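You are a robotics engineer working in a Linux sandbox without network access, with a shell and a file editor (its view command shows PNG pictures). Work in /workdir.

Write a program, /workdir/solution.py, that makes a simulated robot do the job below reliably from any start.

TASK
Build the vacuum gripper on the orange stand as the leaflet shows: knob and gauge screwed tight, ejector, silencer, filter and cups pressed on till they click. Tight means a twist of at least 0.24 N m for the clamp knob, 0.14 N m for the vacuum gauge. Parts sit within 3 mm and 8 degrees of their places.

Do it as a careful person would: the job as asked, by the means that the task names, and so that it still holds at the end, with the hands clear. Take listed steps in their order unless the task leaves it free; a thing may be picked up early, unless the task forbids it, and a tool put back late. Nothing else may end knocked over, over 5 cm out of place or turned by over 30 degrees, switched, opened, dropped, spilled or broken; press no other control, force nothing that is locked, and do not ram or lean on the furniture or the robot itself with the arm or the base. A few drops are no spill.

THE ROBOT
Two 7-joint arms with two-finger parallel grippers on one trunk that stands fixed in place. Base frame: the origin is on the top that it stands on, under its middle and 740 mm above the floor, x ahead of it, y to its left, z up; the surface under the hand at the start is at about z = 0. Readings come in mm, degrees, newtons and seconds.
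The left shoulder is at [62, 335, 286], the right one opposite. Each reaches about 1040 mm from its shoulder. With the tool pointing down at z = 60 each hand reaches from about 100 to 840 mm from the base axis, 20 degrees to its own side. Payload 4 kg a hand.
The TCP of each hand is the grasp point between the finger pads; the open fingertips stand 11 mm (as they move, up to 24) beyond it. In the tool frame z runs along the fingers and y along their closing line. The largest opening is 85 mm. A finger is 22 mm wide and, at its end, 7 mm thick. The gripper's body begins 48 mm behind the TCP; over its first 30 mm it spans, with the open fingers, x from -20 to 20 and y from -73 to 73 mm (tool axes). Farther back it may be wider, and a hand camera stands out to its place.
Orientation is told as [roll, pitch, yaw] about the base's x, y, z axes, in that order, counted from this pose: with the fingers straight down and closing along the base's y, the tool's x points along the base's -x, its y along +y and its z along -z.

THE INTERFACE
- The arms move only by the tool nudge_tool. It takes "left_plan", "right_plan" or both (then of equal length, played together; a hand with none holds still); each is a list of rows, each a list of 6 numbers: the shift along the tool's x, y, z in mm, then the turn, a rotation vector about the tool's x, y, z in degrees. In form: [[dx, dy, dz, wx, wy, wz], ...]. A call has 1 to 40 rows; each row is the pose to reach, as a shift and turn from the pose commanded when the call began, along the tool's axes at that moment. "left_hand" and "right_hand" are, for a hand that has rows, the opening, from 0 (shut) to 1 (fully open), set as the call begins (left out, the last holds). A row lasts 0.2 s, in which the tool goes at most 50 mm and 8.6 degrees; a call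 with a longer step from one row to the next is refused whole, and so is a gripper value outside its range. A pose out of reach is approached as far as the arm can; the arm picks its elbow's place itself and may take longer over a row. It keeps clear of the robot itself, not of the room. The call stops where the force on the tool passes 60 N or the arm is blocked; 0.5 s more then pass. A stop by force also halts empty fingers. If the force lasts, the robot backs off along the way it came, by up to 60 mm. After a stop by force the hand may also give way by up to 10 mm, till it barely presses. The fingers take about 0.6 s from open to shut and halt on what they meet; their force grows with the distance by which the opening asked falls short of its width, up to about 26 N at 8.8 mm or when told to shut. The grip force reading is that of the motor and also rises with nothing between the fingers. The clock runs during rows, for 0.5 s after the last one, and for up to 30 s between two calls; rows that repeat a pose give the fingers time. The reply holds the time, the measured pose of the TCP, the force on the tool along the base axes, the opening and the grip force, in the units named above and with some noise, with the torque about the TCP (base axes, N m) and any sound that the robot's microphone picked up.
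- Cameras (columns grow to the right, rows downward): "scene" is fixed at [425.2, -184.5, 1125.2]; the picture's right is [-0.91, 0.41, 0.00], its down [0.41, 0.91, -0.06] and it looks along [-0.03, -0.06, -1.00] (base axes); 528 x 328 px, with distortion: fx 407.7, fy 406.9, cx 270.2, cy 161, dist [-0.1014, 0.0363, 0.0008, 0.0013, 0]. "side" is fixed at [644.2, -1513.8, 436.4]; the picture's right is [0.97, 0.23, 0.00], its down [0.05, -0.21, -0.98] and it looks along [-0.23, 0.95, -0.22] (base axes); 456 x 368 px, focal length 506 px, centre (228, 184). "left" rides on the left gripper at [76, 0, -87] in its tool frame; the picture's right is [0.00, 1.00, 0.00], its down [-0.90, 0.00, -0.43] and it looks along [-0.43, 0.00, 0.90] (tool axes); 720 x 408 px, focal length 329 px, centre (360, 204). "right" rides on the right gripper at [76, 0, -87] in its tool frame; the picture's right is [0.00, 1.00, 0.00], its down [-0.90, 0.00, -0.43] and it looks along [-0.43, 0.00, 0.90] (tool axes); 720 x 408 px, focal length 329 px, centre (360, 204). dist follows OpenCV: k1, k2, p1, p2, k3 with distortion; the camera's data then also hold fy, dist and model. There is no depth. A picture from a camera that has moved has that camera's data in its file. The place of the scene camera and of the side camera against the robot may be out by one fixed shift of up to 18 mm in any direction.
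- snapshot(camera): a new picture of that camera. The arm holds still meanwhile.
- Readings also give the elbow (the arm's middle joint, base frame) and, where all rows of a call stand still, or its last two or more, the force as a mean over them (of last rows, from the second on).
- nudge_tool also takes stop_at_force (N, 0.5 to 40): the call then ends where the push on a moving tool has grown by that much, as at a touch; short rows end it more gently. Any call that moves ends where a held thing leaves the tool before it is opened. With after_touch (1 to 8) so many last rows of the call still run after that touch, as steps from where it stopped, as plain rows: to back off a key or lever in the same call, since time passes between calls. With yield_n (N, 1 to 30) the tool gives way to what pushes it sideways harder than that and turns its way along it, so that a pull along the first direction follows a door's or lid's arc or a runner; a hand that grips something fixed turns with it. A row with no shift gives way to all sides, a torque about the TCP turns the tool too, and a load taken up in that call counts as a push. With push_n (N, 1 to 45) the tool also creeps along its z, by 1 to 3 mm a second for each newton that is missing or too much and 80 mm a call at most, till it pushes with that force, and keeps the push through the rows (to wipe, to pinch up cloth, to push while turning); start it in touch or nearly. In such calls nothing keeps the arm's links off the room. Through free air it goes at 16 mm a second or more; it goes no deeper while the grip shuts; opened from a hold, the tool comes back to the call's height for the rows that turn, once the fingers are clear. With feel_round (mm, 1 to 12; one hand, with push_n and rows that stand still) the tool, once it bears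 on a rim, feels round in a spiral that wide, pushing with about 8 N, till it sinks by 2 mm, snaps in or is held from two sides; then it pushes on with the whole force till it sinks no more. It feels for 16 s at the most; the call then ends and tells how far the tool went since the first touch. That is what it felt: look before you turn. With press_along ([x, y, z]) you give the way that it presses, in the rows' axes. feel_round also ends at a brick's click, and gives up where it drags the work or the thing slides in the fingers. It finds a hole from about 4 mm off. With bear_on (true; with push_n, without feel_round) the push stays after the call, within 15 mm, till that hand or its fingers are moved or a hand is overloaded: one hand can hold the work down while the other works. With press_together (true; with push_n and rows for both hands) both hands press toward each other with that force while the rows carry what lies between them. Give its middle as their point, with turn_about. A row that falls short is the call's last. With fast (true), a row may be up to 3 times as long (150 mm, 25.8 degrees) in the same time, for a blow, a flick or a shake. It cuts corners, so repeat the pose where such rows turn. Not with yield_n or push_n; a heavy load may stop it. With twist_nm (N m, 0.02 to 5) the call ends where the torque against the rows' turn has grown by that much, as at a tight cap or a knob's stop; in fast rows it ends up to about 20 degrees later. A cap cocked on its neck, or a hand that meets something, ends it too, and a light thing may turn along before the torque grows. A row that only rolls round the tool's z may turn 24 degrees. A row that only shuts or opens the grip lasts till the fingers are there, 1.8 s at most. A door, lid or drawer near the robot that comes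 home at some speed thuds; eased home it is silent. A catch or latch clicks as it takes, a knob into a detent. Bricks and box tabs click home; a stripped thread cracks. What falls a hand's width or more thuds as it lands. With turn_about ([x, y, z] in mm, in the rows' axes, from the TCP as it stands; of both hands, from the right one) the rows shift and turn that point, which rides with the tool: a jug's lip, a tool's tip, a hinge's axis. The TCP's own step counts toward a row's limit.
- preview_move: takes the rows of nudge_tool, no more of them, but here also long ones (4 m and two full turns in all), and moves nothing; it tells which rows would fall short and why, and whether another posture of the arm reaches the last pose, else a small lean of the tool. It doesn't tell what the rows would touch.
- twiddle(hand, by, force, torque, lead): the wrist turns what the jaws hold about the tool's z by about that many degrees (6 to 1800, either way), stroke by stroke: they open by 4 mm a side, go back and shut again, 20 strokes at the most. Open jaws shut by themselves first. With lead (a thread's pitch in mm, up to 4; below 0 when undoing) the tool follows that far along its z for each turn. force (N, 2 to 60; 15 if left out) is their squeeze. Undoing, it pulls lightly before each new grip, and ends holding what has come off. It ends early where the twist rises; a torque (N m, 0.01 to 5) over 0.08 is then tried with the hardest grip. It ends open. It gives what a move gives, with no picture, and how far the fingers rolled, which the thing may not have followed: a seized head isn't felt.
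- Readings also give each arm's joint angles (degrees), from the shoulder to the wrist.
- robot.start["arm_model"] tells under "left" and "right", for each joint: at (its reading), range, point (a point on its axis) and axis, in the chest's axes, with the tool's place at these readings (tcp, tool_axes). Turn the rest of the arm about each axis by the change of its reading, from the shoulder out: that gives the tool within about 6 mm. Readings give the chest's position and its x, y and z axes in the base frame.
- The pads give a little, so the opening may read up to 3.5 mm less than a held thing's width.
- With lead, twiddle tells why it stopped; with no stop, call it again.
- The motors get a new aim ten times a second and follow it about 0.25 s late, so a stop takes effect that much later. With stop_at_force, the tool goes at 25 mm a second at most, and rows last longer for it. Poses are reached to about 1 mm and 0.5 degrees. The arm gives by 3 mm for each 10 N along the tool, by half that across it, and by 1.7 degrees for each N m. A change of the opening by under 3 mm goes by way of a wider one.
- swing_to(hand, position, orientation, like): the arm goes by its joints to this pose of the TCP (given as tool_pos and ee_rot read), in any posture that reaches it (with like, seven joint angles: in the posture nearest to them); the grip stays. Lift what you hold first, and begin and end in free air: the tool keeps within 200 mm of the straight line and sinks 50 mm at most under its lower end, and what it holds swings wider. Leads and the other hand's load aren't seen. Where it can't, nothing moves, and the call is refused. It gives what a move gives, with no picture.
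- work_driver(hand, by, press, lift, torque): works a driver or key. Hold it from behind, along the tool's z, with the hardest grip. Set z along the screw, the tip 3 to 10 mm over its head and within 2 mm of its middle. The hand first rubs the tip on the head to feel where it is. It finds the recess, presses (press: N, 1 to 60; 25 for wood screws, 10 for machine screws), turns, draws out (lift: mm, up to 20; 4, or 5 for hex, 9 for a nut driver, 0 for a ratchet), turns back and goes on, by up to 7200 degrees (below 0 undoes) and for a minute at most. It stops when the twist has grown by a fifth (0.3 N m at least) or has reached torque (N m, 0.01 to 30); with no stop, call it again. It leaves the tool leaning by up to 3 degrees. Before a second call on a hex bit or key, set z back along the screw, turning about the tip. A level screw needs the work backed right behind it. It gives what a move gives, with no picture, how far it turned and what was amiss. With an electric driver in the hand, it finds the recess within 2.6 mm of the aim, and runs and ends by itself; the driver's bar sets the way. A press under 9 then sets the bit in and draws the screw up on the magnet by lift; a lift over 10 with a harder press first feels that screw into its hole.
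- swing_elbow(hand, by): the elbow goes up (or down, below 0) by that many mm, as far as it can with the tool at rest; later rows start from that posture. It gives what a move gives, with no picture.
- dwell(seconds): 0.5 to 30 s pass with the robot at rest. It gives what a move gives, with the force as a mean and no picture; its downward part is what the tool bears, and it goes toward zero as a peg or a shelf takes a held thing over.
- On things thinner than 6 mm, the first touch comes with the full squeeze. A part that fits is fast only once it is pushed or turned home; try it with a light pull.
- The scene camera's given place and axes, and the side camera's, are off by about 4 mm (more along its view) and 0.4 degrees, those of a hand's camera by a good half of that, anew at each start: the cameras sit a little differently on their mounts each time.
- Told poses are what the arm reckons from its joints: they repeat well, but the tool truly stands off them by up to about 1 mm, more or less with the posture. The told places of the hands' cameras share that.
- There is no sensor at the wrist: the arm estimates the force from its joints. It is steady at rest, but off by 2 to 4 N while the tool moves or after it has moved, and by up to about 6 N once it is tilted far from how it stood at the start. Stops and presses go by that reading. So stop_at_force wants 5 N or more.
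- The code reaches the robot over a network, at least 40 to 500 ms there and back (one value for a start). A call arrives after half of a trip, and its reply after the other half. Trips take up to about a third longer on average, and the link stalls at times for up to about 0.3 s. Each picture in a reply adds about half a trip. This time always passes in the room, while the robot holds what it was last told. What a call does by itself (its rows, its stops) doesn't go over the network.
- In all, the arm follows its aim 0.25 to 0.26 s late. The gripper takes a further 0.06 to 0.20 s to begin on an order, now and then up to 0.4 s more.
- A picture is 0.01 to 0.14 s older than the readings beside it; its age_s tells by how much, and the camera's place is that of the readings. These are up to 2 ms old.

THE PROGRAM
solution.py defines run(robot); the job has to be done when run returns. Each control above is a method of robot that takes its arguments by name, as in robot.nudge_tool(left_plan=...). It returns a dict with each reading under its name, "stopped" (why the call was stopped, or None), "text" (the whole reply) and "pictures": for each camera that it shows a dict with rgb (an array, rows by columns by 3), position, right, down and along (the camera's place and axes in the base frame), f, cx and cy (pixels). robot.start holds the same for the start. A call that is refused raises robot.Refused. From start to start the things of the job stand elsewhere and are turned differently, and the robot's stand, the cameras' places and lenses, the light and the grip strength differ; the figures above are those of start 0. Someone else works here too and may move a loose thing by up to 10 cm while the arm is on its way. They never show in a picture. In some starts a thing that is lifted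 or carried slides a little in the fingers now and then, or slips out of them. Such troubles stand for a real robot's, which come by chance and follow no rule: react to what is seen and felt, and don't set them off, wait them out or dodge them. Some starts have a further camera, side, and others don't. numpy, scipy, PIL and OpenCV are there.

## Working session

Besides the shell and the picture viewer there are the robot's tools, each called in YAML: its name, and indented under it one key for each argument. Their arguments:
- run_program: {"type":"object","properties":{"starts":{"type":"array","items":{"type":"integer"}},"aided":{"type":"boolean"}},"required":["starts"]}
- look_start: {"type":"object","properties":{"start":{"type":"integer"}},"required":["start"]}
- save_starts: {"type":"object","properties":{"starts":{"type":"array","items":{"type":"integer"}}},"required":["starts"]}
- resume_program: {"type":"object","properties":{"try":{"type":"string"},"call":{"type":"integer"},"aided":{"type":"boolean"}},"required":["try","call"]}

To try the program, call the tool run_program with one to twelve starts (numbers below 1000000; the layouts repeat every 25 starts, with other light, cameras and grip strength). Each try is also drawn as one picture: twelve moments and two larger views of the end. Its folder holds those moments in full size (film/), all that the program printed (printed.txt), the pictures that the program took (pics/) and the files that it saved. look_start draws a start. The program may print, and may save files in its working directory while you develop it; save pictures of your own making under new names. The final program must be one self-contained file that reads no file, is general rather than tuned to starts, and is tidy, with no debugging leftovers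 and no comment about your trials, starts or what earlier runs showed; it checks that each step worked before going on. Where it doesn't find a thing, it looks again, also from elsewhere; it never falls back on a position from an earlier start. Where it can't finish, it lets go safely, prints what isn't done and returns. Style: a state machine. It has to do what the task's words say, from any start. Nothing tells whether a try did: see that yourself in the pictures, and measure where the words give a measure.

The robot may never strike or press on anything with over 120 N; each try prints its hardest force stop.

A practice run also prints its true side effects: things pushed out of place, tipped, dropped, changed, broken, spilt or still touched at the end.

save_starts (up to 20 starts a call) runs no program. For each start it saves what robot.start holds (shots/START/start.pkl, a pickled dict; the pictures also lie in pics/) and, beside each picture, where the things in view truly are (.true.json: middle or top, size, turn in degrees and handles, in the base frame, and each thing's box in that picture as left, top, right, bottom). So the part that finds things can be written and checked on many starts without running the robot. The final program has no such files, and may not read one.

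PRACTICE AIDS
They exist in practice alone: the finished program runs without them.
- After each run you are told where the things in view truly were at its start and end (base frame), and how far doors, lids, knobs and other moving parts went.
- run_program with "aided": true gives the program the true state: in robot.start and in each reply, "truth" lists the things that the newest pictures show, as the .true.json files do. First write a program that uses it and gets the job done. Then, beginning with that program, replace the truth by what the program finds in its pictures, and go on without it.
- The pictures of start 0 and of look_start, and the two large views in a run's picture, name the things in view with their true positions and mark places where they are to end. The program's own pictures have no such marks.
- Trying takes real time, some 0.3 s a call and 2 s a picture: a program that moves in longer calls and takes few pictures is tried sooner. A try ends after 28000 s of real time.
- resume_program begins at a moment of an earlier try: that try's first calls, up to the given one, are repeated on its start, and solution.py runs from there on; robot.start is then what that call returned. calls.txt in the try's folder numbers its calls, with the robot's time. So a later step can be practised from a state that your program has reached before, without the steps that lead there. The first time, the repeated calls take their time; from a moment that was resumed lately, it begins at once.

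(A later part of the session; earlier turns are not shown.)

```bash
cd /workdir && cat src/g_arm.py src/h_find.py
```

```text
# ---------------------------------------------------------------- the arms

NO_BALLS = np.zeros((0, 4))
STILL = [0.0] * 6
GIVE = 0.3  # mm that the arm gives along the tool for each newton


class Trouble(Exception):
    """The step in hand can't go on as planned."""


class Refusal(Trouble):
    """The robot wouldn't make a move."""


class Link:
    """The line to the robot. It keeps the newest readings, and whether the last catch heard took or came apart."""

    def __init__(self, robot):
        self.robot, self.reading = robot, robot.start
        self.clicked = False

    def call(self, control, **arguments):
        try:
            self.reading = getattr(self.robot, control)(**arguments)
        except self.robot.Refused as refusal:
            raise Refusal(f"{control} was refused: {refusal}") from refusal
        for heard in re.findall(r"heard:.*", self.reading["text"]):
            for sound in re.findall(r"snap|click|pop", heard):
                self.clicked = sound != "pop"
        return self.reading


class Arm:
    """One arm with its hand and camera. Its aim is the pose that it was last told to take."""

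    def __init__(self, link, name):
        start = link.robot.start
        self.link, self.name = link, name
        self.chain = Chain(start["arm_model"][name], frame(np.array(start["chest axes"]).T, start["chest position"]))
        self.side = float(np.sign(self.chain.shoulder[1]))
        self.aim = self.pose
        self.lens, self.table_colour = LENS, None

    def read(self, what):
        return np.array(self.link.reading[f"{self.name}_{what}"], float)

    @property
    def pose(self):
        rotation = Rotation.from_euler("xyz", self.read("ee_rot"), degrees=True).as_matrix()
        return frame(rotation, self.read("tool_pos")) @ DOWNWARD

    @property
    def opening(self):
        return float(np.clip(self.read("width"), 0, FULL_OPENING))

    def reaches(self, pose, slack=4.0):
        return self.chain.slack(self.chain.solve(pose)) > slack

    def beside_shoulder(self, outward, distance, height):
        """A pose that points down, so many degrees outward from straight ahead, the camera away from the shoulder."""
        return shift(*self.chain.shoulder[:2], height) @ turn(z=self.side * outward) @ shift(distance) @ turn(x=180)

    def balls(self, joints, carried):
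        """Balls that amply fill the arm's links, and those of what it carries (given in tool axes)."""
        points, _, tool = self.chain.forward(joints)
        links = np.r_[np.linspace(points[1], points[3], 8)[4:], np.linspace(points[3], points[5], 7)[1:]]
        return np.r_[np.c_[links, np.full(len(links), 75.0)], carry_balls(tool, carried)]

    def bodies(self, joints=None):
        """The arm as an obstacle for the other one."""
        points, _, tool = self.chain.forward(self.read("joint angles") if joints is None else joints)
        links = [Body(Shape([drum(-55, np.linalg.norm(end - start) + 55, 60, SHINY)]), along(start, end - start))
                 for start, end in (points[[1, 3]], points[[3, 5]])]
        return [*links, Body(WHOLE_HAND, tool)]

    def nudge(self, rows, opening=None, **options):
        """Plays rows, and keeps track of the aim."""
        options[f"{self.name}_plan"] = np.array(rows, float).tolist()
        if opening is not None:
            options[f"{self.name}_hand"] = min(opening / FULL_OPENING, 1.0)
        reply = self.link.call("nudge_tool", **options)
        last = np.array(rows[-1], float)
        if reply["stopped"]:
            last *= np.clip(difference(self.aim, self.pose)[:3] @ last[:3] / max(last[:3] @ last[:3], 1e-9), 0, 1)
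        self.aim = self.aim @ shift(*last[:3]) @ turn(*last[3:])
        if "now the measured" in reply["text"] or np.linalg.norm(difference(self.aim, self.pose)) > 8:
            self.aim = self.pose
        return reply

    def glide(self, target, step=30.0, rest=1, **options):
        """Goes to the target in a straight line."""
        way = difference(self.aim, target)
        count = max(1, math.ceil(np.linalg.norm(way[:3]) / step), math.ceil(np.linalg.norm(way[3:]) / 7))
        return self.nudge([way * min(row / count, 1) for row in range(1, count + rest + 1)], **options)

    def grip(self, opening):
        return self.nudge([STILL], opening)

    def feel_round(self):
        """Feels straight down and round about for a hole, then eases off."""
        force = 11
        reply = self.nudge([STILL] * 3, push_n=force, press_along=(-self.aim[2, :3]).tolist(), feel_round=4)
        if "now the measured" not in reply["text"]:
            self.aim = lifted(self.pose, -GIVE * force)
            self.glide(self.pose, rest=0)

    def swing(self, target):
        """Goes to the target by the joints. Where the robot won't, the tool is led along that path row by row."""
        joints = self.chain.solve(target)
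        orientation = Rotation.from_matrix((target @ DOWNWARD)[:3, :3]).as_euler("xyz", degrees=True)
        try:
            reply = self.link.call("swing_to", hand=self.name, position=target[:3, 3].tolist(),
                                   orientation=orientation.tolist(), like=joints.tolist())
        except Refusal:
            start = self.read("joint angles")
            count = 2 + math.ceil(np.abs(joints - start) @ (0.4, 0.4, 0.3, 0.3, 0.15, 0.15, 0.15))
            path = [self.chain.forward(posture)[2] for posture in np.linspace(start, joints, count)[1:-1]] + [target] * 3
            for first in range(0, len(path), 20):
                reply = self.nudge([difference(self.aim, pose) for pose in path[first:first + 20]])
                if reply["stopped"] or np.linalg.norm(difference(path[:first + 20][-1], self.pose)) > 20:
                    break
        arrived = np.linalg.norm(difference(target, self.pose)) < 5
        self.aim = target if arrived else self.pose
        if not arrived:
            raise Trouble(f"the {self.name} arm didn't get there: {reply['stopped']}")

    def waypoints(self, target):
        """Poses along the direct way to the target, but at other heights, drawn in or swung towards straight ahead."""
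        shoulder = shift(*self.chain.shoulder[:2])
        for joints in np.linspace(self.read("joint angles"), self.chain.solve(target), 4):
            tool = inverse(shoulder) @ self.chain.forward(joints)[2]
            for height, inward, ahead in grid((130, 170, 220, 280, 360, 440), (0, 90, 180), (0, 25)):
                pose = shift(*-inward * unit(tool[:2, 3]), height - tool[2, 3]) @ tool
                pose = shoulder @ turn(z=-math.copysign(ahead, tool[1, 3])) @ pose
                if self.reaches(pose):
                    yield pose

    def sweep(self, start, end, carried):
        """Balls that fill the room which a swing takes, or None if it would stray too far from the straight line."""
        postures = np.linspace(start, end, 1 + math.ceil(np.abs(end - start).max() / 3))
        path = np.array([self.chain.forward(joints)[2][:3, 3] for joints in postures])
        chord = np.linspace(path[0], path[-1], 20)
        if np.linalg.norm(path[:, None] - chord, axis=2).min(1).max() > 170 or path[:, 2].min() < chord[:, 2].min() - 40:
            return None
        return np.vstack([self.balls(joints, carried) for joints in postures])

    def route(self, target, obstacles, load, barred):
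        """The poses to swing through on a short, low way to the target that keeps well clear, or None.

        Barred are swings, by the joints at their two ends, that have failed.
        """
        carried = np.r_[hand_balls(self.opening), load]
        poses = [self.aim, target, *self.waypoints(target)]
        stops = [self.read("joint angles"), *map(self.chain.solve, poses[1:])]
        ends = np.vstack([self.balls(joints, carried) for joints in stops[:2]])
        gaps = {body: clearance(ends, [body], 22.0) - 2 for body in obstacles}

        @cache
        def passable(first, second):
            if any(np.abs(np.r_[stops[first], stops[second]] - swing).max() < 10 for swing in barred):
                return False
            balls = self.sweep(stops[first], stops[second], carried)
            return balls is not None and all(clearance(balls, [body], gap) >= gap for body, gap in gaps.items())

        def cost(first, second):
            return 1 + np.abs(stops[first] - stops[second]).max() / 90 + poses[second][2, 3] / 150

        queue, waiting = [(0.0, 0.0, [0, 0])], set(range(len(poses)))
        while queue:
            _, spent, way = heapq.heappop(queue)
            before, last = way[-2:]
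            if last in waiting and (last == 0 or passable(last, last) and passable(before, last)):
                if last == 1:
                    return [poses[index] for index in way[2:]]
                waiting.remove(last)
                for index in waiting:
                    total = spent + cost(last, index)
                    heapq.heappush(queue, (total + (index != 1) * cost(index, 1), total, [*way, index]))
        return None

    def picture(self):
        return self.link.robot.snapshot(camera=self.name)["pictures"][self.name]

    def view(self, picture, hiders):
        """The view in a picture that was taken where the hand now is."""
        axes = np.array([picture["right"], picture["down"], picture["along"]]).T
        tool = frame(Rotation.from_matrix(axes @ LENS[:3, :3].T).as_matrix(), self.read("tool_pos"))
        view = View(picture, tool @ self.lens, [Body(finger_shape(self.opening), tool), *hiders])
        view.tool = tool
        return view

    def outlook(self, tool):
        """A view that tells what the camera would take in with the hand open at this pose."""
        return View(self.link.robot.start["pictures"][self.name], tool @ LENS, [Body(finger_shape(FULL_OPENING), tool)])


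# ---------------------------------------------------------------- finding things

CELL = 3.0
MAP_X, MAP_Y = np.arange(-150, 850, CELL), np.arange(-850, 850, CELL)
GOOD, CERTAIN = 0.5, 0.68

BOARD = Shape([box(0, 305, 210, 0.6, SHINY)], [    # with the lines between its printed panels
    *(line((-204, -0.7, z), (204, -0.7, z)) for z in (96, 185)),
    *(line((x, -0.7, low), (x, -0.7, 185)) for x, low in ((-122, 7), (-41, 96), (41, 7), (122, 96)))])
FOOT = Shape([box(0, 2, 210, 96.5, SHINY, y=96.5, edges="")])
WALL = Shape([box(0, 1500, 1500, 200, SHINY, y=393, edges="")])


def leaflet_bodies(pose):
    """The leaflet, its foot and the wall, from the middle of its bottom edge; y points at the wall."""
    return [Body(BOARD, pose @ turn(x=-30)), Body(FOOT, pose), Body(WALL, pose)]


def find_leaflet(views, stand):
    """The share of the leaflet's lines that the views show, and its pose.

    The fit to those lines starts round the pose that best parts the plain table from the print and the wall.
    """
    eyes, rays, table = [], [], []
    for view in views:
        pixels = grid(*(np.arange(5, size, 9) for size in view.size))
        pixels = pixels[np.isinf(view.cover[pixels[:, 1] // 2, pixels[:, 0] // 2])]
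        eyes.append(np.tile(view.eye, (len(pixels), 1)))
        rays.append(view.rays(pixels))
        light = cv2.GaussianBlur(np.log(view.image.mean(-1) + 6), (0, 0), 1)
        busy = cv2.dilate(cv2.morphologyEx(light, cv2.MORPH_BLACKHAT, np.ones((7, 7))), np.ones((21, 21)))
        plain = np.minimum(view.paints[[TABLE, WOOD]].max(0), ramp(busy, 0.16, 0.06))
        table.append(plain[pixels[:, 1], pixels[:, 0]])
    eyes, rays, table = np.vstack(eyes) - stand.pose[:3, 3], np.vstack(rays), np.concatenate(table)
    floor = eyes - rays * eyes[:, 2:] / rays[:, 2:]
    lean = turn(x=-30)[:3, :3]

    def merit(yaw, back, asides):
        axes = turn(z=yaw)[:3, :3]
        x, y, _ = (floor @ axes - (0, back, 0)).T
        start, way = (eyes @ axes - (0, back, 0)) @ lean, rays @ axes @ lean
        across, _, height = (start - way * start[:, 1:2] / way[:, 1:2]).T
        across = np.where((way[:, 1] > 0) & (height < 305), across, np.inf)
        hidden = (y > 193) | (y > 0) & ((np.abs(x - asides[:, None]) < 210) | (np.abs(across - asides[:, None]) < 210))
        return -(hidden @ (table + 0.3))

    best = np.array([-90.0, 150.0, 0.0])
    for steps, counts in (((6, 20, 20), (13, 5, 10)), ((2, 6, 6), (3, 3, 3))):
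        yaws, backs, asides = (middle + step * np.arange(-n, n + 1) for middle, step, n in zip(best, steps, counts))
        merits = [merit(yaw, back, asides) for yaw, back in grid(yaws, backs)]
        best = grid(yaws, backs, asides)[np.argmax(merits)]
    fits = []
    for yaw, back, aside in best + grid((-2, 2), range(0, 41, 10), range(-30, 31, 10)):
        pose = shift(*stand.pose[:2, 3]) @ turn(z=yaw) @ shift(aside, back)
        move, share = fit_edges(views, leaflet_bodies(pose)[:1], (6, 6, 0, 0, 0, 2), (6, 4, 3, 2), anchor=pose)
        fits.append((share, move @ pose))
    return max(fits, key=lambda fit: fit[0])


def map_table(views):
    """For each cell of the map: how far it lies inside the outline of what the views show of the table."""
    points = grid(MAP_X, MAP_Y, [0.0])
    gain, most = np.sum([view.gains(view.project(points), BLUE, np.linalg.norm(points - view.eye, axis=1) - 15)
                         for view in views], axis=0)
    bare = (gain < -0.7 * most).astype(np.uint8).reshape(len(MAP_X), -1)
    count, labels, sizes, _ = cv2.connectedComponentsWithStats(cv2.erode(bare, np.ones((3, 3), np.uint8)))
    inside = np.zeros_like(bare)
    if count > 1:
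        cv2.fillConvexPoly(inside, cv2.convexHull(np.argwhere(labels == 1 + sizes[1:, 4].argmax())[:, ::-1]), 1)
    return CELL * cv2.distanceTransform(inside, cv2.DIST_L2, 5)


def spots(views, kind, region, level):
    """Places within the region where a paint of this kind shows that nothing known accounts for, best first."""
    (x, y), radius = region
    xs, ys = MAP_X[np.abs(MAP_X - x) < radius + 60], MAP_Y[np.abs(MAP_Y - y) < radius + 60]
    found = []
    for paint, height, size in kind.marks:
        points = grid(xs, ys, [level + height])
        total, count = np.zeros((2, len(xs), len(ys)))
        for view in views:
            distance = np.linalg.norm(points - view.eye, axis=1)
            gain, most = view.gains(view.project(points), paint, distance - 15)
            total += (np.maximum(gain, 0) / distance ** 3).reshape(total.shape)
            count += ((most > 0) / distance ** 3).reshape(total.shape)
        inner, outer = (cv2.GaussianBlur(total, (0, 0), size * part / CELL)
                        / (cv2.GaussianBlur(count, (0, 0), size * part / CELL) + 1e-10) for part in (0.5, 1.5))
        merit = (inner - 1.2 * outer) * (count > 0)
        width = 2 * int(size / CELL) + 1
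        for i, j in np.argwhere((merit > 0.04) & (merit == cv2.dilate(merit, np.ones((width, width), np.uint8)))):
            if apart((xs[i], ys[j]), (x, y)) < radius:
                found.append((merit[i, j], xs[i], ys[j]))
    return [np.array(spot[1:]) for spot in sorted(found, reverse=True)]


def resting(kind, place, yaw, tilt, level=0.0):
    """The pose of a thing that rests with its middle over the place. Its x is the side that is uppermost."""
    pose = turn(z=yaw) @ turn(y=-tilt)
    middle = carry(pose, kind.shape.middle)
    return shift(place[0] - middle[0], place[1] - middle[1], level + kind.shape.depth_along(-pose[2, :3])) @ pose


@dataclass
class Ground:
    """What things may stand on: a level plane and the furniture on it."""
    level: float
    furniture: list

    def levels(self, kind, place, doubt):
        """The heights that a thing may stand on, whose place is known to within the doubt."""
        levels = {self.level}
        for support in self.furniture if kind.grips and not self.level else ():
            x, y, _ = carry(inverse(support.pose), (*place[:2], 0))
            base, post = support.shape.solids[:2]
            outside = max(abs(x) - base.a, abs(y) - base.b)
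            if support.kind is REST and kind is WASHER and math.hypot(x, y) < 8 + doubt:
                return {post.z1}
            if outside < -doubt:
                return {base.z1}
            if outside < doubt:
                levels.add(base.z1)
        return levels


def overlap(thing, bodies):
    """How far the thing would reach into the bodies. The trays' pegs don't count, since a part may stand over one."""
    trays = (WIDE_TRAY.shape, NARROW_TRAY.shape)
    return -clearance(thing.balls(), [Body(Shape(body.shape.solids[:1]), body.pose) if body.shape in trays else body
                                      for body in bodies])


def qualities(views, body, offsets, slack=False):
    """From 0 to 1, how well the views show the body at each of a square of offsets.

    With slack, each view may put the body one offset further, since no two of them agree exactly.
    """
    rated = np.array([view.rate(body, offsets, 24) for view in views])
    if slack and len(views) > 1:
        side, steps = math.isqrt(len(offsets)), grid((0, -1, 1), (0, -1, 1))
        for sums in rated:
            gain = np.pad(sums[:, :, 0].sum(1).reshape(side, side), 1, constant_values=-np.inf)
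            choice = np.argmax([np.roll(gain, -step, (0, 1))[1:-1, 1:-1].ravel() for step in steps], axis=0)
            sums[:] = (sums + 2 * sums[np.arange(len(offsets)) + steps[choice] @ (side, 1)]) / 3
    gain, seen = rated[..., 0].sum(0), rated[..., 1].sum(0)
    whole = rated[rated[:, :, 0, 1].max(1).argmax(), ..., 2]
    shares = gain / (np.maximum(seen, (0.65, 0.5) * whole) + 10)
    return 0.7 * shares.min(1) + 0.3 * shares.max(1)


def best_fit(views, kind, place, tilt, level):
    """The thing of this kind and tilt that best fits the views near the place."""
    span = 360 / (kind.sides or (2 if kind is SLEEVE and tilt == LYING else 1))
    yaw_step = 15 if kind.sides else {0: 0, LEANING: 45, INVERTED: 0}.get(tilt, 30)
    yaws = np.arange(0, span, yaw_step or span)
    step, count = max(3.0, kind.shape.reach / 12), 4 if kind.shape.reach < 60 else 6
    for stage in range(3):
        offsets = grid(*[step * np.arange(-count, count + 1)] * 2, [0.0])
        rated = np.array([qualities(views, Body(kind.shape, resting(kind, place, yaw, tilt, level)), offsets, stage > 0)
                          for yaw in yaws])
        turned, moved = np.unravel_index(rated.argmax(), rated.shape)
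        place, yaw, quality = place + offsets[moved, :2], yaws[turned], rated.max()
        if quality < 0.15:
            break
        step, count, yaw_step = max(step / 2, 1.0), 3 - stage, yaw_step / 2
        yaws = np.unique(yaw + yaw_step * np.arange(-1, 2))
    return Thing.at(kind, resting(kind, place, yaw, tilt, level), quality)


def polish(views, thing, hiders):
    """Brings a thing's edges onto those in the views, and tells what share of them it found."""
    tilt = tilt_of(thing.pose)
    lean = 8 if 5 < tilt < 45 else 0
    yaw = 6 if thing.kind.sides or 45 < tilt < 135 else 0
    scale = max(view.focal / np.linalg.norm(view.eye - thing.middle) for view in views)
    move, share = fit_edges(views, [thing], (3, 3, 0.5 + lean / 3, lean, lean, yaw),
                            (1.5 + 2 * scale, 1.5 + scale, 2, 1.5), hiders, shift(*thing.middle))
    thing.pose = move @ thing.pose
    return share


def key_merit(views, kind, pose, hiders):
    """How clearly the views show the holes and pins that tell a thing's sides apart, where this pose has them."""
    key, rest = (Body(Shape(solids), pose) for solids in (kind.shape.solids[-kind.keys:], kind.shape.solids[:-kind.keys]))
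    rows = np.vstack([edge_equations(view, [key], [rest, *hiders], pose, 2) for view in views])
    return float(np.sum(rows[:, 7] * (np.abs(rows[:, 6]) < 1.2)) / (len(rows) + 20))


def orient(views, thing, hiders):
    """The thing with its edges fitted, and turned by its sides till its holes and pins are where the views show them."""
    kind, options = thing.kind, []
    for yaw in range(0, 360, 360 // kind.sides if kind.keys else 360):
        for slide in (0, -8, 8) if kind is FRAME else (0,):
            option = Thing.at(kind, thing.pose @ turn(z=yaw) @ shift(slide))
            option.quality = (thing.quality + polish(views, option, hiders)) / 2
            key = kind.keys and key_merit(views, kind, option.pose, hiders)
            options.append((option.quality + key + 0.02 * (not options), option))
    return max(options, key=lambda pair: pair[0])[1]


def recognise(views, kind, place, ground, hiders):
    """The thing of this kind that best fits the views near the place, however it lies, by its paints and its edges."""
    point = np.r_[place, ground.level + 10]
    views = sorted((view for view in views if view.contains(view.project(point), -40)),
                   key=lambda view: np.linalg.norm(view.eye - point))[:4]
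    best, promise = Thing.at(kind, shift(*point), 0.0), 0.0
    for tilt in kind.tilts if views else ():
        for level in ground.levels(kind, place, 14):
            thing = best_fit(views, kind, place, tilt, level)
            promise = max(promise, thing.quality)
            if thing.quality > 0.3:
                thing = orient(views, thing, hiders)
                thing.quality -= {0: 0.0, LEANING: 0.07}.get(tilt, 0.02)
                thing.quality -= 0.08 * (level not in ground.levels(kind, thing.middle, 3))
                thing.quality -= 0.03 * max(overlap(thing, ground.furniture) - 2, 0)
                best = max(best, thing, key=lambda thing: thing.quality)
        if promise < 0.05 or best.quality > 0.78:
            break
    return best
```

```bash
cd /workdir && cat src/i_world.py src/j_plan.py
```

```text
# ---------------------------------------------------------------- what is where

EVERYWHERE = ((300.0, 0.0), 850.0)
LITTER = Body(Shape([box(-400, 30, 2000, 2000, TABLE)]), np.eye(4))   # the table and what may lie on it unseen
PLINTH = Body(Shape([drum(0, 94, 50, SHINY), box(92, 107, 96, 27, SHINY, x=-22)]), np.eye(4))
MAST = Body(Shape([drum(0, 900, 35, SHINY)]), shift(0, 0, 100) @ turn(y=-18))   # with the berth that the robot gives it
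ARM_BASE = Shape([drum(0, 160, 50, SHINY), drum(160, 340, 56, SHINY)])


def levelled(pose, height):
    return shift(pose[0, 3], pose[1, 3], height) @ turn(z=heading(pose[:, 0]))


class World:
    """What the robot has seen of its table, and how many steps of the leaflet are done."""

    def __init__(self, arms):
        self.trunk = [PLINTH, MAST, *(Body(ARM_BASE, shift(*arm.chain.shoulder[:2])) for arm in arms)]
        self.room = list(self.trunk)
        self.furniture, self.loose = [], []
        self.stand = self.leaflet = self.frame_pose = None
        self.inland_map = np.zeros((len(MAP_X), len(MAP_Y)))
        self.done = 0

    def seat(self, step):
        """The pose of a step's part once it is home."""
        on_stand = self.stand.pose @ shift(*LEAFLET[1].place)
        frame_pose = on_stand if self.frame_pose is None else self.frame_pose
        if step.kind is FRAME:
            return frame_pose
        return (self.stand.pose if step.base is STAND else frame_pose) @ shift(*step.place)

    def assembly(self, steps):
        return [Thing.at(step.kind, self.seat(step)) for step in LEAFLET[:steps]]

    def bodies(self, without=None):
        return [*self.room, *self.furniture, *self.assembly(self.done), *(p for p in self.loose if p is not without)]

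    def missing(self, held=None):
        """How many of each kind are still needed and not known to be anywhere."""
        return (Counter(step.kind for step in LEAFLET[self.done:])
                - Counter(part.kind for part in [*self.loose, held] if part))

    def inland(self, places):
        """How far inside the table's edge these places are."""
        cells = (np.asarray(places)[..., :2] - (MAP_X[0], MAP_Y[0])) / CELL
        rows, columns = np.moveaxis(np.clip(cells, 0, np.array(self.inland_map.shape) - 1).astype(int), -1, 0)
        return self.inland_map[rows, columns]

    def expect(self, views, held=None):
        for view in views:
            view.expect([*self.bodies(), *filter(None, [held])])

    def detect(self, views, wanted, region, level=0.0, least=GOOD):
        """Finds the wanted number of each kind in the region, or one more if it is plain; the views then expect them."""
        ground, known, candidates, found = Ground(level, self.furniture), self.bodies(), [], []
        for kind, count in wanted.items():
            tried = []
            for place in [p for p in spots(views, kind, region, level) if self.inland(p) > 4][:2 * count + 4]:
                if sum(thing.quality > CERTAIN for thing in tried) >= max(count, 1):
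                    break
                if all(apart(place, thing.middle) > kind.shape.half[1] or thing.quality < GOOD for thing in tried):
                    tried.append(recognise(views, kind, place, ground, known))
                    tried[-1].quality -= 0.1 * (not kind.sides and clearance(tried[-1].balls(), self.room) < 12)
            candidates += tried
        for thing in sorted(candidates, key=lambda thing: -thing.quality):
            count = sum(other.kind is thing.kind for other in found)
            if (thing.quality > (least if count < wanted[thing.kind] else CERTAIN) and count <= wanted[thing.kind]
                    and overlap(thing, [*known, *found]) < 5):
                found.append(thing)
        for view, thing in itertools.product(views, found):
            view.expect_also(thing)
        return found

    def find_stand(self, views):
        """Finds the stand and the leaflet behind it, and tells whether the views show both well."""
        self.room, self.furniture = list(self.trunk), []
        self.expect(views)
        self.inland_map = map_table(views)
        self.furniture = self.detect(views, {STAND: 1}, EVERYWHERE)
        if not self.furniture:
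            return False
        self.stand = self.furniture[0]
        share, self.leaflet = find_leaflet(views, self.stand)
        self.room += leaflet_bodies(self.leaflet)
        return share > 0.5

    def find_furniture(self, views):
        """Finds the trays, and which way the stand is turned; its pin is likeliest away from the leaflet."""
        self.expect(views)
        polish(views, self.stand, self.room)
        for kind in (WIDE_TRAY, NARROW_TRAY, REST):
            self.furniture += self.detect(views, {kind: 1}, EVERYWHERE, least=0.35)
        self.stand.pose = max((self.stand.pose @ turn(z=yaw) for yaw in range(0, 360, 90)), key=lambda pose: (
            key_merit(views, STAND, pose, self.room) + 0.1 * pose[:, 1] @ self.leaflet[:, 1]))

    def confirm(self, view, part):
        """Whether a close view agrees with where the part is thought to be. If so, the part is fitted to it."""
        others = self.bodies(part)
        view.expect(others)
        gain, seen, whole = view.rate(part, np.zeros((1, 3)), 24)[0, 0]
        if seen < 0.3 * whole:
            return gain >= 0
        offsets = grid(*[np.arange(-6, 6.1, 1.5)] * 2, [0.0])
        rated = qualities([view], part, offsets) - 0.02 * np.linalg.norm(offsets, axis=1)
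        fits = [replace(part, pose=shift(*offset) @ part.pose) for offset in (np.zeros(3), offsets[rated.argmax()])]
        share, fit = max(((polish([view], fit, others), fit) for fit in fits), key=lambda pair: pair[0])
        fit.quality = max((rated.max() + share) / 2, share - 0.1)
        if fit.quality < 0.75:
            rival = recognise([view], part.kind, part.middle[:2], Ground(0.0, self.furniture), others)
            fit = rival if rival.quality > fit.quality + 0.06 else fit
        if fit.quality < 0.45 + 0.1 * seen / whole or abs(tilt_of(fit.pose) - tilt_of(part.pose)) > 10:
            return False
        part.pose, part.quality = (orient([view], fit, others) if part.kind.keys else fit).pose, fit.quality
        return True

    def update(self, views, region, held=None):
        """Forgets the loose parts that the views miss, and adds those that have turned up in the region."""
        loose, self.loose = self.loose, []
        self.expect(views, held)
        offsets = grid(*[np.arange(-4.0, 5, 2)] * 2, [0.0])
        for part in loose:
            gain, _, whole = np.array([view.rate(part, offsets, 16)[:, 0] for view in views]).T
            if gain.sum(1).max() >= -0.1 * whole.max():
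                self.loose.append(part)
        for view, part in itertools.product(views, self.loose):
            view.expect_also(part)
        missing = self.missing(held)
        kinds = dict.fromkeys(step.kind for step in LEAFLET[self.done:])
        self.loose += self.detect(views, {kind: 1 for kind in kinds if kind.sides and missing[kind]}, region)
        self.loose += self.detect(views, {kind: missing[kind] for kind in kinds if not kind.sides}, region)

    def find_fallen(self, views):
        """Adds the missing parts that have fallen onto what is built so far."""
        tier = min(self.done, 2)
        support, level = [self.stand, *self.assembly(tier)][-1], LEAFLET[tier].place[2]
        self.expect(views)
        found = self.detect(views, self.missing(), (self.stand.middle[:2], 120), level, least=0.62)
        self.loose += [part for part in found if support.distance([(*part.middle[:2], level)])[0] < 2]

    def refit(self, view, steps, hiders=()):
        """Fits the stand, and the frame if it is among so many steps, to a close view of them."""
        reaches, mounted = (8, 5, 3, 2, 1.5), self.assembly(steps)
        self.stand.pose, self.frame_pose = levelled(self.stand.pose, 0), None
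        move, _ = fit_edges([view], [self.stand], (1.5, 1.5, 0.6, 0, 0, 0.7), reaches, [*mounted, *self.loose, *hiders])
        self.stand.pose = move @ self.stand.pose
        if steps > 1:
            pose = levelled(mounted[1].pose, LEAFLET[1].place[2])
            move, _ = fit_edges([view], [Body(FRAME.shape, pose)], (2, 2, 0.6, 0, 0, 3), (12, *reaches),
                                [*mounted[2:], *hiders])
            self.frame_pose = move @ pose

    def measure(self, view, step):
        """The share of its edges that the view shows of the step's part on its pin, and its height over its seat."""
        fits = []
        for height in np.arange(0, step.entry + 3, 5):
            move, share = fit_edges([view], [Body(step.kind.shape, lifted(self.seat(step), height))],
                                    (0.6, 0.6, 3, 0, 0, 3 * bool(step.kind.sides)), (6, 4, 3, 2, 1.5), self.bodies())
            fits.append((share - 0.05 * (height > 0), height + move[2, 3]))
        return max(fits)


# ---------------------------------------------------------------- planning

LOOK_RISE = 62.0   # the hand looks at a part from this far off its grasp
HOVER = 9.0        # and at a pin with the part this high above it
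LIFT = 12.0        # a part is first lifted straight up by this much, off any peg
OVER = turn(z=180)
ENDWISE = None     # in place of slants: a lying part is taken by its two ends
RIGHTING = {0: [0], LYING: [40, 50], INVERTED: [130, 140]}   # the slants of the holds that go on from each tilt


@dataclass(eq=False)
class Plan:
    """One trip of a part: to its step of the leaflet or, with no step, to another place on the table."""
    arm: Arm
    part: Thing
    start: np.ndarray   # the part's pose, rolled to suit the hold
    hold: np.ndarray    # the tool's pose in the part's axes
    back: np.ndarray    # the direction from which the hand comes
    width: float        # of the part between the fingers
    opening: float
    tilt: float         # of the part when it is put down
    gap: float          # round the hand at the grasp
    cost: float
    goal: np.ndarray = None
    step: Step = None

    @property
    def grasp(self):
        return self.start @ self.hold

    def short_of_grasp(self, distance):
        return shift(*self.back * distance) @ self.grasp


def settled(kind, pose):
    """The thing as it will come to rest when it is let go at this pose, just over the table."""
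    tilt = min(kind.tilts, key=lambda tilt: abs(tilt - tilt_of(pose)))
    return Thing.at(kind, resting(kind, carry(pose, kind.shape.middle), heading(pose[:, 1]) - 90, tilt))


def wide_opening(kind):
    """The opening for a look at a part, which keeps the fingers out of the picture."""
    return min(max(kind.width + 20, 56), FULL_OPENING)


def tip_height(tool, opening):
    return carry(tool, grid((-11, 11), (-opening / 2 - 7, opening / 2 + 7), [tip_length(opening)]))[:, 2].min()


def straight_hold(kind):
    return shift(z=kind.tip + tip_length(kind.width)) @ DOWNWARD


@cache
def slanted_hold(kind, grip, slant, tilts):
    """The best hold on this grip, at a slant to the part's axis, whose tips clear the table at these tilts, or None."""
    if slant == 0:
        return straight_hold(kind)
    tips = grid(np.arange(-12.0, 13), [0.0], np.arange(-4, kind.shape.height + 5))
    across, _, upward = turn(y=slant)[:3, :3].T
    pad = carry(turn(y=slant), grid(np.arange(-11, 12, 2), [grip.width / 2], np.arange(-1, 30, 2)))
    clear = kind.shape.distance((tips[:, None] + pad).reshape(-1, 3)).reshape(len(tips), -1).min(1) > -0.6
    for tilt in tilts:
        up = turn(y=tilt)[:3, 2]
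        clear &= tips @ up - 11 * abs(across @ up) > (-3 if kind is WASHER else 1.6) - kind.shape.depth_along(-up)
    band = grid([0.0], [0.0], np.linspace(grip.low, grip.high, 12)) - tips[:, None]
    depth = np.minimum(band @ upward, 11 - np.abs(band @ across))
    contact = clear * (np.clip(depth / 3, 0, 1) + np.clip(depth / 100, 0, 1)).mean(1)
    if contact.max() * (grip.high - grip.low) < 2.5:
        return None
    return shift(*tips[contact.argmax()]) @ turn(y=slant) @ DOWNWARD @ shift(z=-tip_length(grip.width))


def ways_to_hold(part, slants):
    """Yields the part's pose, rolled or turned end for end where that looks the same, a hold, its width and next tilt."""
    kind, tilt = part.kind, tilt_of(part.pose)
    lying = 45 < tilt < 135
    rolls = [0] if lying else np.arange(0, 360, 360 / (kind.sides or 24))
    poses = [part.pose]
    if kind is SLEEVE and lying:
        poses.append(part.pose @ shift(z=kind.shape.height) @ turn(x=180))
    for slant in (slant for slant in slants if abs(slant - tilt) < 53):
        goal = 0 if slant <= 50 else LYING if slant <= 140 else INVERTED
        holds = ((slanted_hold(kind, grip, slant, (round(tilt) * (tilt > 45), goal)), grip.width) for grip in kind.grips)
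        for hold, width in [pair for pair in holds if pair[0] is not None][:1]:
            for pose, roll, side in itertools.product(poses, rolls, (hold, hold @ OVER) if slant % 180 else (hold,)):
                yield (pose, turn(z=roll) @ side, width, goal) if kind.sides else (pose @ turn(z=roll), side, width, goal)


def endwise_holds(part):
    """Yields the like for a lying part that is taken by its two ends, with the hand leaning to either side."""
    kind, length = part.kind, part.shape.height
    level = part.pose[2, 3] - part.shape.depth_along(-part.pose[2, :3])
    pose = resting(kind, part.middle, heading(part.pose[:, 1]) - 90, LYING, level)
    radius = pose[2, 3] - level
    for roll in (0, 15, -15, 30, -30, 45, -45) if 45 < tilt_of(part.pose) < 135 else ():
        depth = min(radius / 2, (radius - 1.5 - 11 * abs(math.sin(math.radians(roll)))) / math.cos(math.radians(roll)))
        hold = shift(tip_length(length) - depth, 0, length / 2) @ turn(y=-90) @ turn(z=90)
        for side in (hold, hold @ OVER) if depth > -1 else ():
            yield pose @ turn(z=roll), side, length, LYING


class Planner:
    """Chooses grasps, and places for the parts, that the arms can reach without touching anything else."""

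    def __init__(self, arms, world):
        self.arms, self.world = arms, world
        self.parking = {}
        self.failures = []

    def other(self, arm):
        return self.arms[arm is self.arms[0]]

    def choose_parking(self):
        """For each arm, the pose farthest to its side that keeps clear of the wall."""
        for arm in self.arms:
            poses = [arm.beside_shoulder(outward, 260, 480) for outward in (70, 40, 10, -20, -50)]
            hand = hand_balls(FULL_OPENING)
            self.parking[arm] = max(poses, key=lambda pose: clearance(carry_balls(pose, hand), self.world.room, 50))

    def obstacles(self, arm, without=None, steps=0):
        """All that the arm has to keep clear of, with the other arm parked and at least so many steps done."""
        other = self.other(arm)
        return [*self.world.bodies(without), *self.world.assembly(steps)[self.world.done:],
                *other.bodies(other.chain.solve(self.parking[other]))]

    def blame(self, arm, tool):
        """How often this pose of the tool, or one that is only rolled from it, has led to trouble."""
        ways = [difference(pose, tool) for culprit, pose in self.failures if culprit is arm]
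        return sum(1.0 if abs(way[5]) < 35 else 0.4 for way in ways if np.linalg.norm(way[:5]) < 15)

    def leeway(self, arm, tool, opening, obstacles, way=LOOK_RISE * UP, far_opening=None):
        """The gap round the hand as it comes to the pose from so far off; below zero where it can't."""
        joints = [arm.chain.solve(pose) for pose in (tool, shift(*way) @ tool)]
        if min(map(arm.chain.slack, joints)) < 5 or tip_height(tool, opening) < 0.4 or self.blame(arm, tool) >= 2:
            return -1.0
        hand = hand_balls(opening)
        balls = [arm.balls(joints[0], hand), arm.balls(joints[1], hand_balls(far_opening or opening)),
                 *(carry_balls(shift(*offset) @ tool, hand) for offset in np.linspace(LIFT * UP, way, 4, endpoint=False))]
        bulky = balls[0][balls[0][:, 3] > 12]
        slabs = [body for body in obstacles if body in self.world.furniture]
        balls = np.vstack(balls)
        return min(clearance(balls, [body for body in obstacles if body not in slabs], 12) - 1.5,
                   2 * clearance(balls, slabs, 6) - 1, (clearance(balls, self.world.trunk, 40) - 8) / 3,
                   (bulky[:, 2] - bulky[:, 3]).min() - 6)

    def effort(self, arm, tool):
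        """A small cost for a long way from where the arm is, and a large one for a pose that failed before."""
        way = difference(arm.aim, tool)
        cost = min(np.linalg.norm(way[:2]) / 60, 2) + min(np.linalg.norm(way[3:]) / 20, 1)
        cost += np.abs(arm.chain.solve(tool) - arm.read("joint angles")).max() / 100
        cost += max(15 - arm.chain.slack(arm.chain.solve(tool)), 0) / 3
        return cost + 12 * self.blame(arm, tool)

    def grasps(self, part, slants, arms=None, steps=0):
        """Yields the ways to pick the part up."""
        for arm in arms or self.arms:
            obstacles = self.obstacles(arm, part, steps)
            for pose, hold, width, tilt in endwise_holds(part) if slants is ENDWISE else ways_to_hold(part, slants):
                tool = pose @ hold
                if not arm.reaches(tool) or clearance(carry_balls(tool, hand_balls(width + 14)), [part]) < 3:
                    continue
                lean, far_opening = angle_between(tool[:3, 2], -UP), wide_opening(part.kind)
                for play in (14, 8):
                    gap, back = self.leeway(arm, tool, width + play, obstacles, LOOK_RISE * UP, far_opening), UP
                    if gap < 6 and lean > 20:
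                        aslant = self.leeway(arm, tool, width + play, obstacles, -LOOK_RISE * tool[:3, 2], far_opening)
                        gap, back = (aslant, -tool[:3, 2]) if aslant > gap + 0.5 else (gap, UP)
                    if gap > (2 if play > 8 else 0):
                        gap = gap if play > 8 else min(gap, 2)
                        outlook = arm.outlook(shift(*LOOK_RISE * back) @ tool)
                        cost = self.effort(arm, tool) - gap + (14 - play) / 2 + lean / 10 - 10 * part.quality
                        cost += 8 * (not outlook.shows(part.middle[None], obstacles)[0])
                        yield Plan(arm, part, pose, hold, back, width, width + play, tilt, gap, cost)
                        break

    def mounting(self, arm, step, hold):
        """The best pose to bring a part that is held like this home in, or None."""
        seat, obstacles = self.world.seat(step), self.obstacles(arm, steps=LEAFLET.index(step))
        options = []
        for yaw in [0] if step.kind.sides else range(0, 360, 15):
            tool = seat @ turn(z=yaw) @ hold
            gap = self.leeway(arm, lifted(tool, 2), step.kind.width + 10, obstacles, (step.entry + HOVER) * UP)
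            if gap > 0:
                outside = apart(carry(tool, LENS[:3, 3]), self.world.stand.middle) / 40
                options.append((self.effort(arm, tool) + outside - gap, yaw))
        return seat @ turn(z=min(options)[1]) if options else None

    def mount(self, parts, step, steps=0, arms=None):
        """Yields the plans that take one of the parts straight to its step, best first."""
        plans = [plan for part in parts if tilt_of(part.pose) < 45 for plan in self.grasps(part, [0], arms, steps)]
        goals = {}
        for plan in sorted(plans, key=lambda plan: plan.cost):
            key = plan.arm, plan.hold.tobytes()
            if key not in goals:
                goals[key] = self.mounting(plan.arm, step, plan.hold)
            if goals[key] is not None:
                yield replace(plan, goal=goals[key], step=step)

    def free_place(self, plan, avoid=()):
        """A pose on the open table, far from what is to be avoided, from which the plan's part can go on, or None."""
        kind, world, steps = plan.part.kind, self.world, len(LEAFLET)
        obstacles = self.obstacles(plan.arm, plan.part, steps)
        places = grid(np.arange(110.0, 600, 20), np.arange(-600.0, 600, 20), [25.0])
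        free = np.min([body.distance(places + height * UP) for body in obstacles for height in (-20, 30)], axis=0)
        free = np.min([free, *(body.distance(places) - 35 for body in avoid)], axis=0)
        free = np.minimum(free - kind.shape.half[:2].min(), world.inland(places) - 90)
        costs = np.linalg.norm(places - plan.part.middle, axis=1) + np.linalg.norm(places - world.stand.middle, axis=1)
        costs -= 5 * np.minimum(free, 60)
        step = next(step for step in LEAFLET[world.done:] if step.kind is kind)
        mounters = [arm for arm in self.arms if kind.sides or self.mounting(arm, step, straight_hold(kind)) is not None]
        best, easiest = None, 0.0
        for place in places[free > 24][np.argsort(costs[free > 24])][:200]:
            for yaw in heading(plan.start[:, 1]) - 90 + np.array([0, 30, -30, 60, -60, 90, -90, 135, -135, 180]):
                goal = resting(kind, place, yaw, plan.tilt)
                there = settled(kind, goal)
                goal = lifted(goal, max(0.5 - tip_height(goal @ plan.hold, plan.width), 0))
                tool = goal @ plan.hold
                if (self.leeway(plan.arm, tool, plan.opening, obstacles) > 5 and self.effort(plan.arm, tool) < 12
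                        and clearance(there.balls(), obstacles) > 18):
                    for later in (self.grasps(there, RIGHTING[plan.tilt], None, steps) if plan.tilt
                                  else self.mount([there], step, steps, mounters)):
                        ease = min(later.gap / 8, later.arm.chain.slack(later.arm.chain.solve(later.grasp)) / 20)
                        if ease >= 1:
                            return goal
                        if ease > easiest:
                            best, easiest = goal, ease
                    if not plan.tilt and not kind.sides:
                        break
        return best

    def move(self, part, avoid=()):
        """A plan that puts the part on the open table: upright, a stage nearer to that or, at the least, as it is."""
        for slants in ([0], [15, 30, 40, 50], [130, 140], [90, 70, 110], [180, 165, 150], ENDWISE):
            tried = set()
            for plan in sorted(self.grasps(part, slants), key=lambda plan: plan.cost):
                key = plan.arm, round(tilt_of(plan.hold)), plan.hold[2, 0] > 0
                if key not in tried:
                    tried.add(key)
                    plan.goal = self.free_place(plan, avoid)
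                    if plan.goal is not None:
                        return plan
        return None

    def in_the_way(self, part):
        """Whether the part would hinder the plate or the frame, or be hard to get at once they are on."""
        if part.kind.sides or apart(part.middle, self.world.stand.middle) > 230:
            return False
        if clearance(part.balls(), self.world.assembly(2)) < 22:
            return True
        steps = max(index for index, step in enumerate(LEAFLET) if step.kind is part.kind)
        slants = RIGHTING[LYING * round(tilt_of(part.pose) / LYING)]
        now, later = (max((plan.gap for plan in self.grasps(part, slants, steps=n)), default=-1) for n in (0, steps))
        return later < 6 and (later < 0 or later < now - 0.5)

    def next_plan(self):
        """What to carry next: a part that is in the way, the next step's part, or one that hinders its grasp."""
        world, step = self.world, LEAFLET[self.world.done]
        if step.kind in (PLATE, FRAME):
            nearest = sorted(world.loose, key=lambda part: min(apart(part.middle, arm.aim[:2, 3]) for arm in self.arms))
            plan = next(filter(None, map(self.move, filter(self.in_the_way, nearest))), None)
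            if plan:
                return plan
        parts = [part for part in world.loose if part.kind is step.kind]
        crowded = [*parts, Thing.at(step.kind, world.seat(step))] if parts else []
        neighbours = [other for other in world.loose if other not in parts and clearance(other.balls(), crowded, 50) < 50]
        plans = itertools.chain(self.mount(parts, step), map(self.move, parts),
                                (self.move(other, crowded) for other in neighbours))
        return next(filter(None, plans), None)

    def lookouts(self, region, height, views):
        """Yields arms and poses to look from, till the views, which the caller adds to, show the region well."""
        (x, y), radius = region
        spacing = min(radius / 7, 35)
        cells = grid(np.arange(x - radius, x + radius, spacing), np.arange(y - radius, y + radius, spacing), [16.0])
        reach = np.min([np.linalg.norm(cells - arm.chain.shoulder, axis=1) for arm in self.arms], axis=0)
        fixed = [*self.world.room, *self.world.furniture, *self.world.assembly(self.world.done)]
        open_cells = np.min([body.distance(cells) for body in fixed], axis=0) > 5
        cells = cells[(np.linalg.norm(cells[:, :2] - (x, y), axis=1) < radius) & (reach < 790) & (cells[:, 0] > -40)
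                      & open_cells & (carry(inverse(self.world.leaflet), cells)[:, 1] < 193)]

        def sight(view):
            near = np.clip(2.6 - np.linalg.norm(cells - view.eye, axis=1) / (0.65 * (height + 87)), 0, 1)
            return near * view.shows(cells, fixed)

        options, stride = [], min(radius, 150)
        for arm in self.arms:
            obstacles = self.obstacles(arm)
            for px, py, yaw in grid(np.arange(130, 600, stride), np.arange(-570, 600, stride), range(0, 360, 45)):
                pose = shift(px, py, height) @ turn(z=yaw) @ DOWNWARD
                if (apart((px, py), (x, y)) < radius + 60 and arm.reaches(pose, 12) and clearance(
                        arm.balls(arm.chain.solve(pose), hand_balls(FULL_OPENING)), obstacles, 40) >= 40):
                    options.append((arm, pose, sight(arm.outlook(pose))))
        for _ in range(10):
            seen = sum(map(sight, views), np.zeros(len(cells)))
            need = np.clip(1.7 - seen, 0, None) * np.where(self.world.inland(cells) > 0, 1, np.clip(0.5 - seen, 0, 1))
            gains = [np.minimum(need, adds) @ need / (1 + self.effort(arm, pose) / 8) for arm, pose, adds in options]
            if max(gains, default=0) < 0.008 * len(cells) + 1:
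                return
            yield options.pop(int(np.argmax(gains)))[:2]
```

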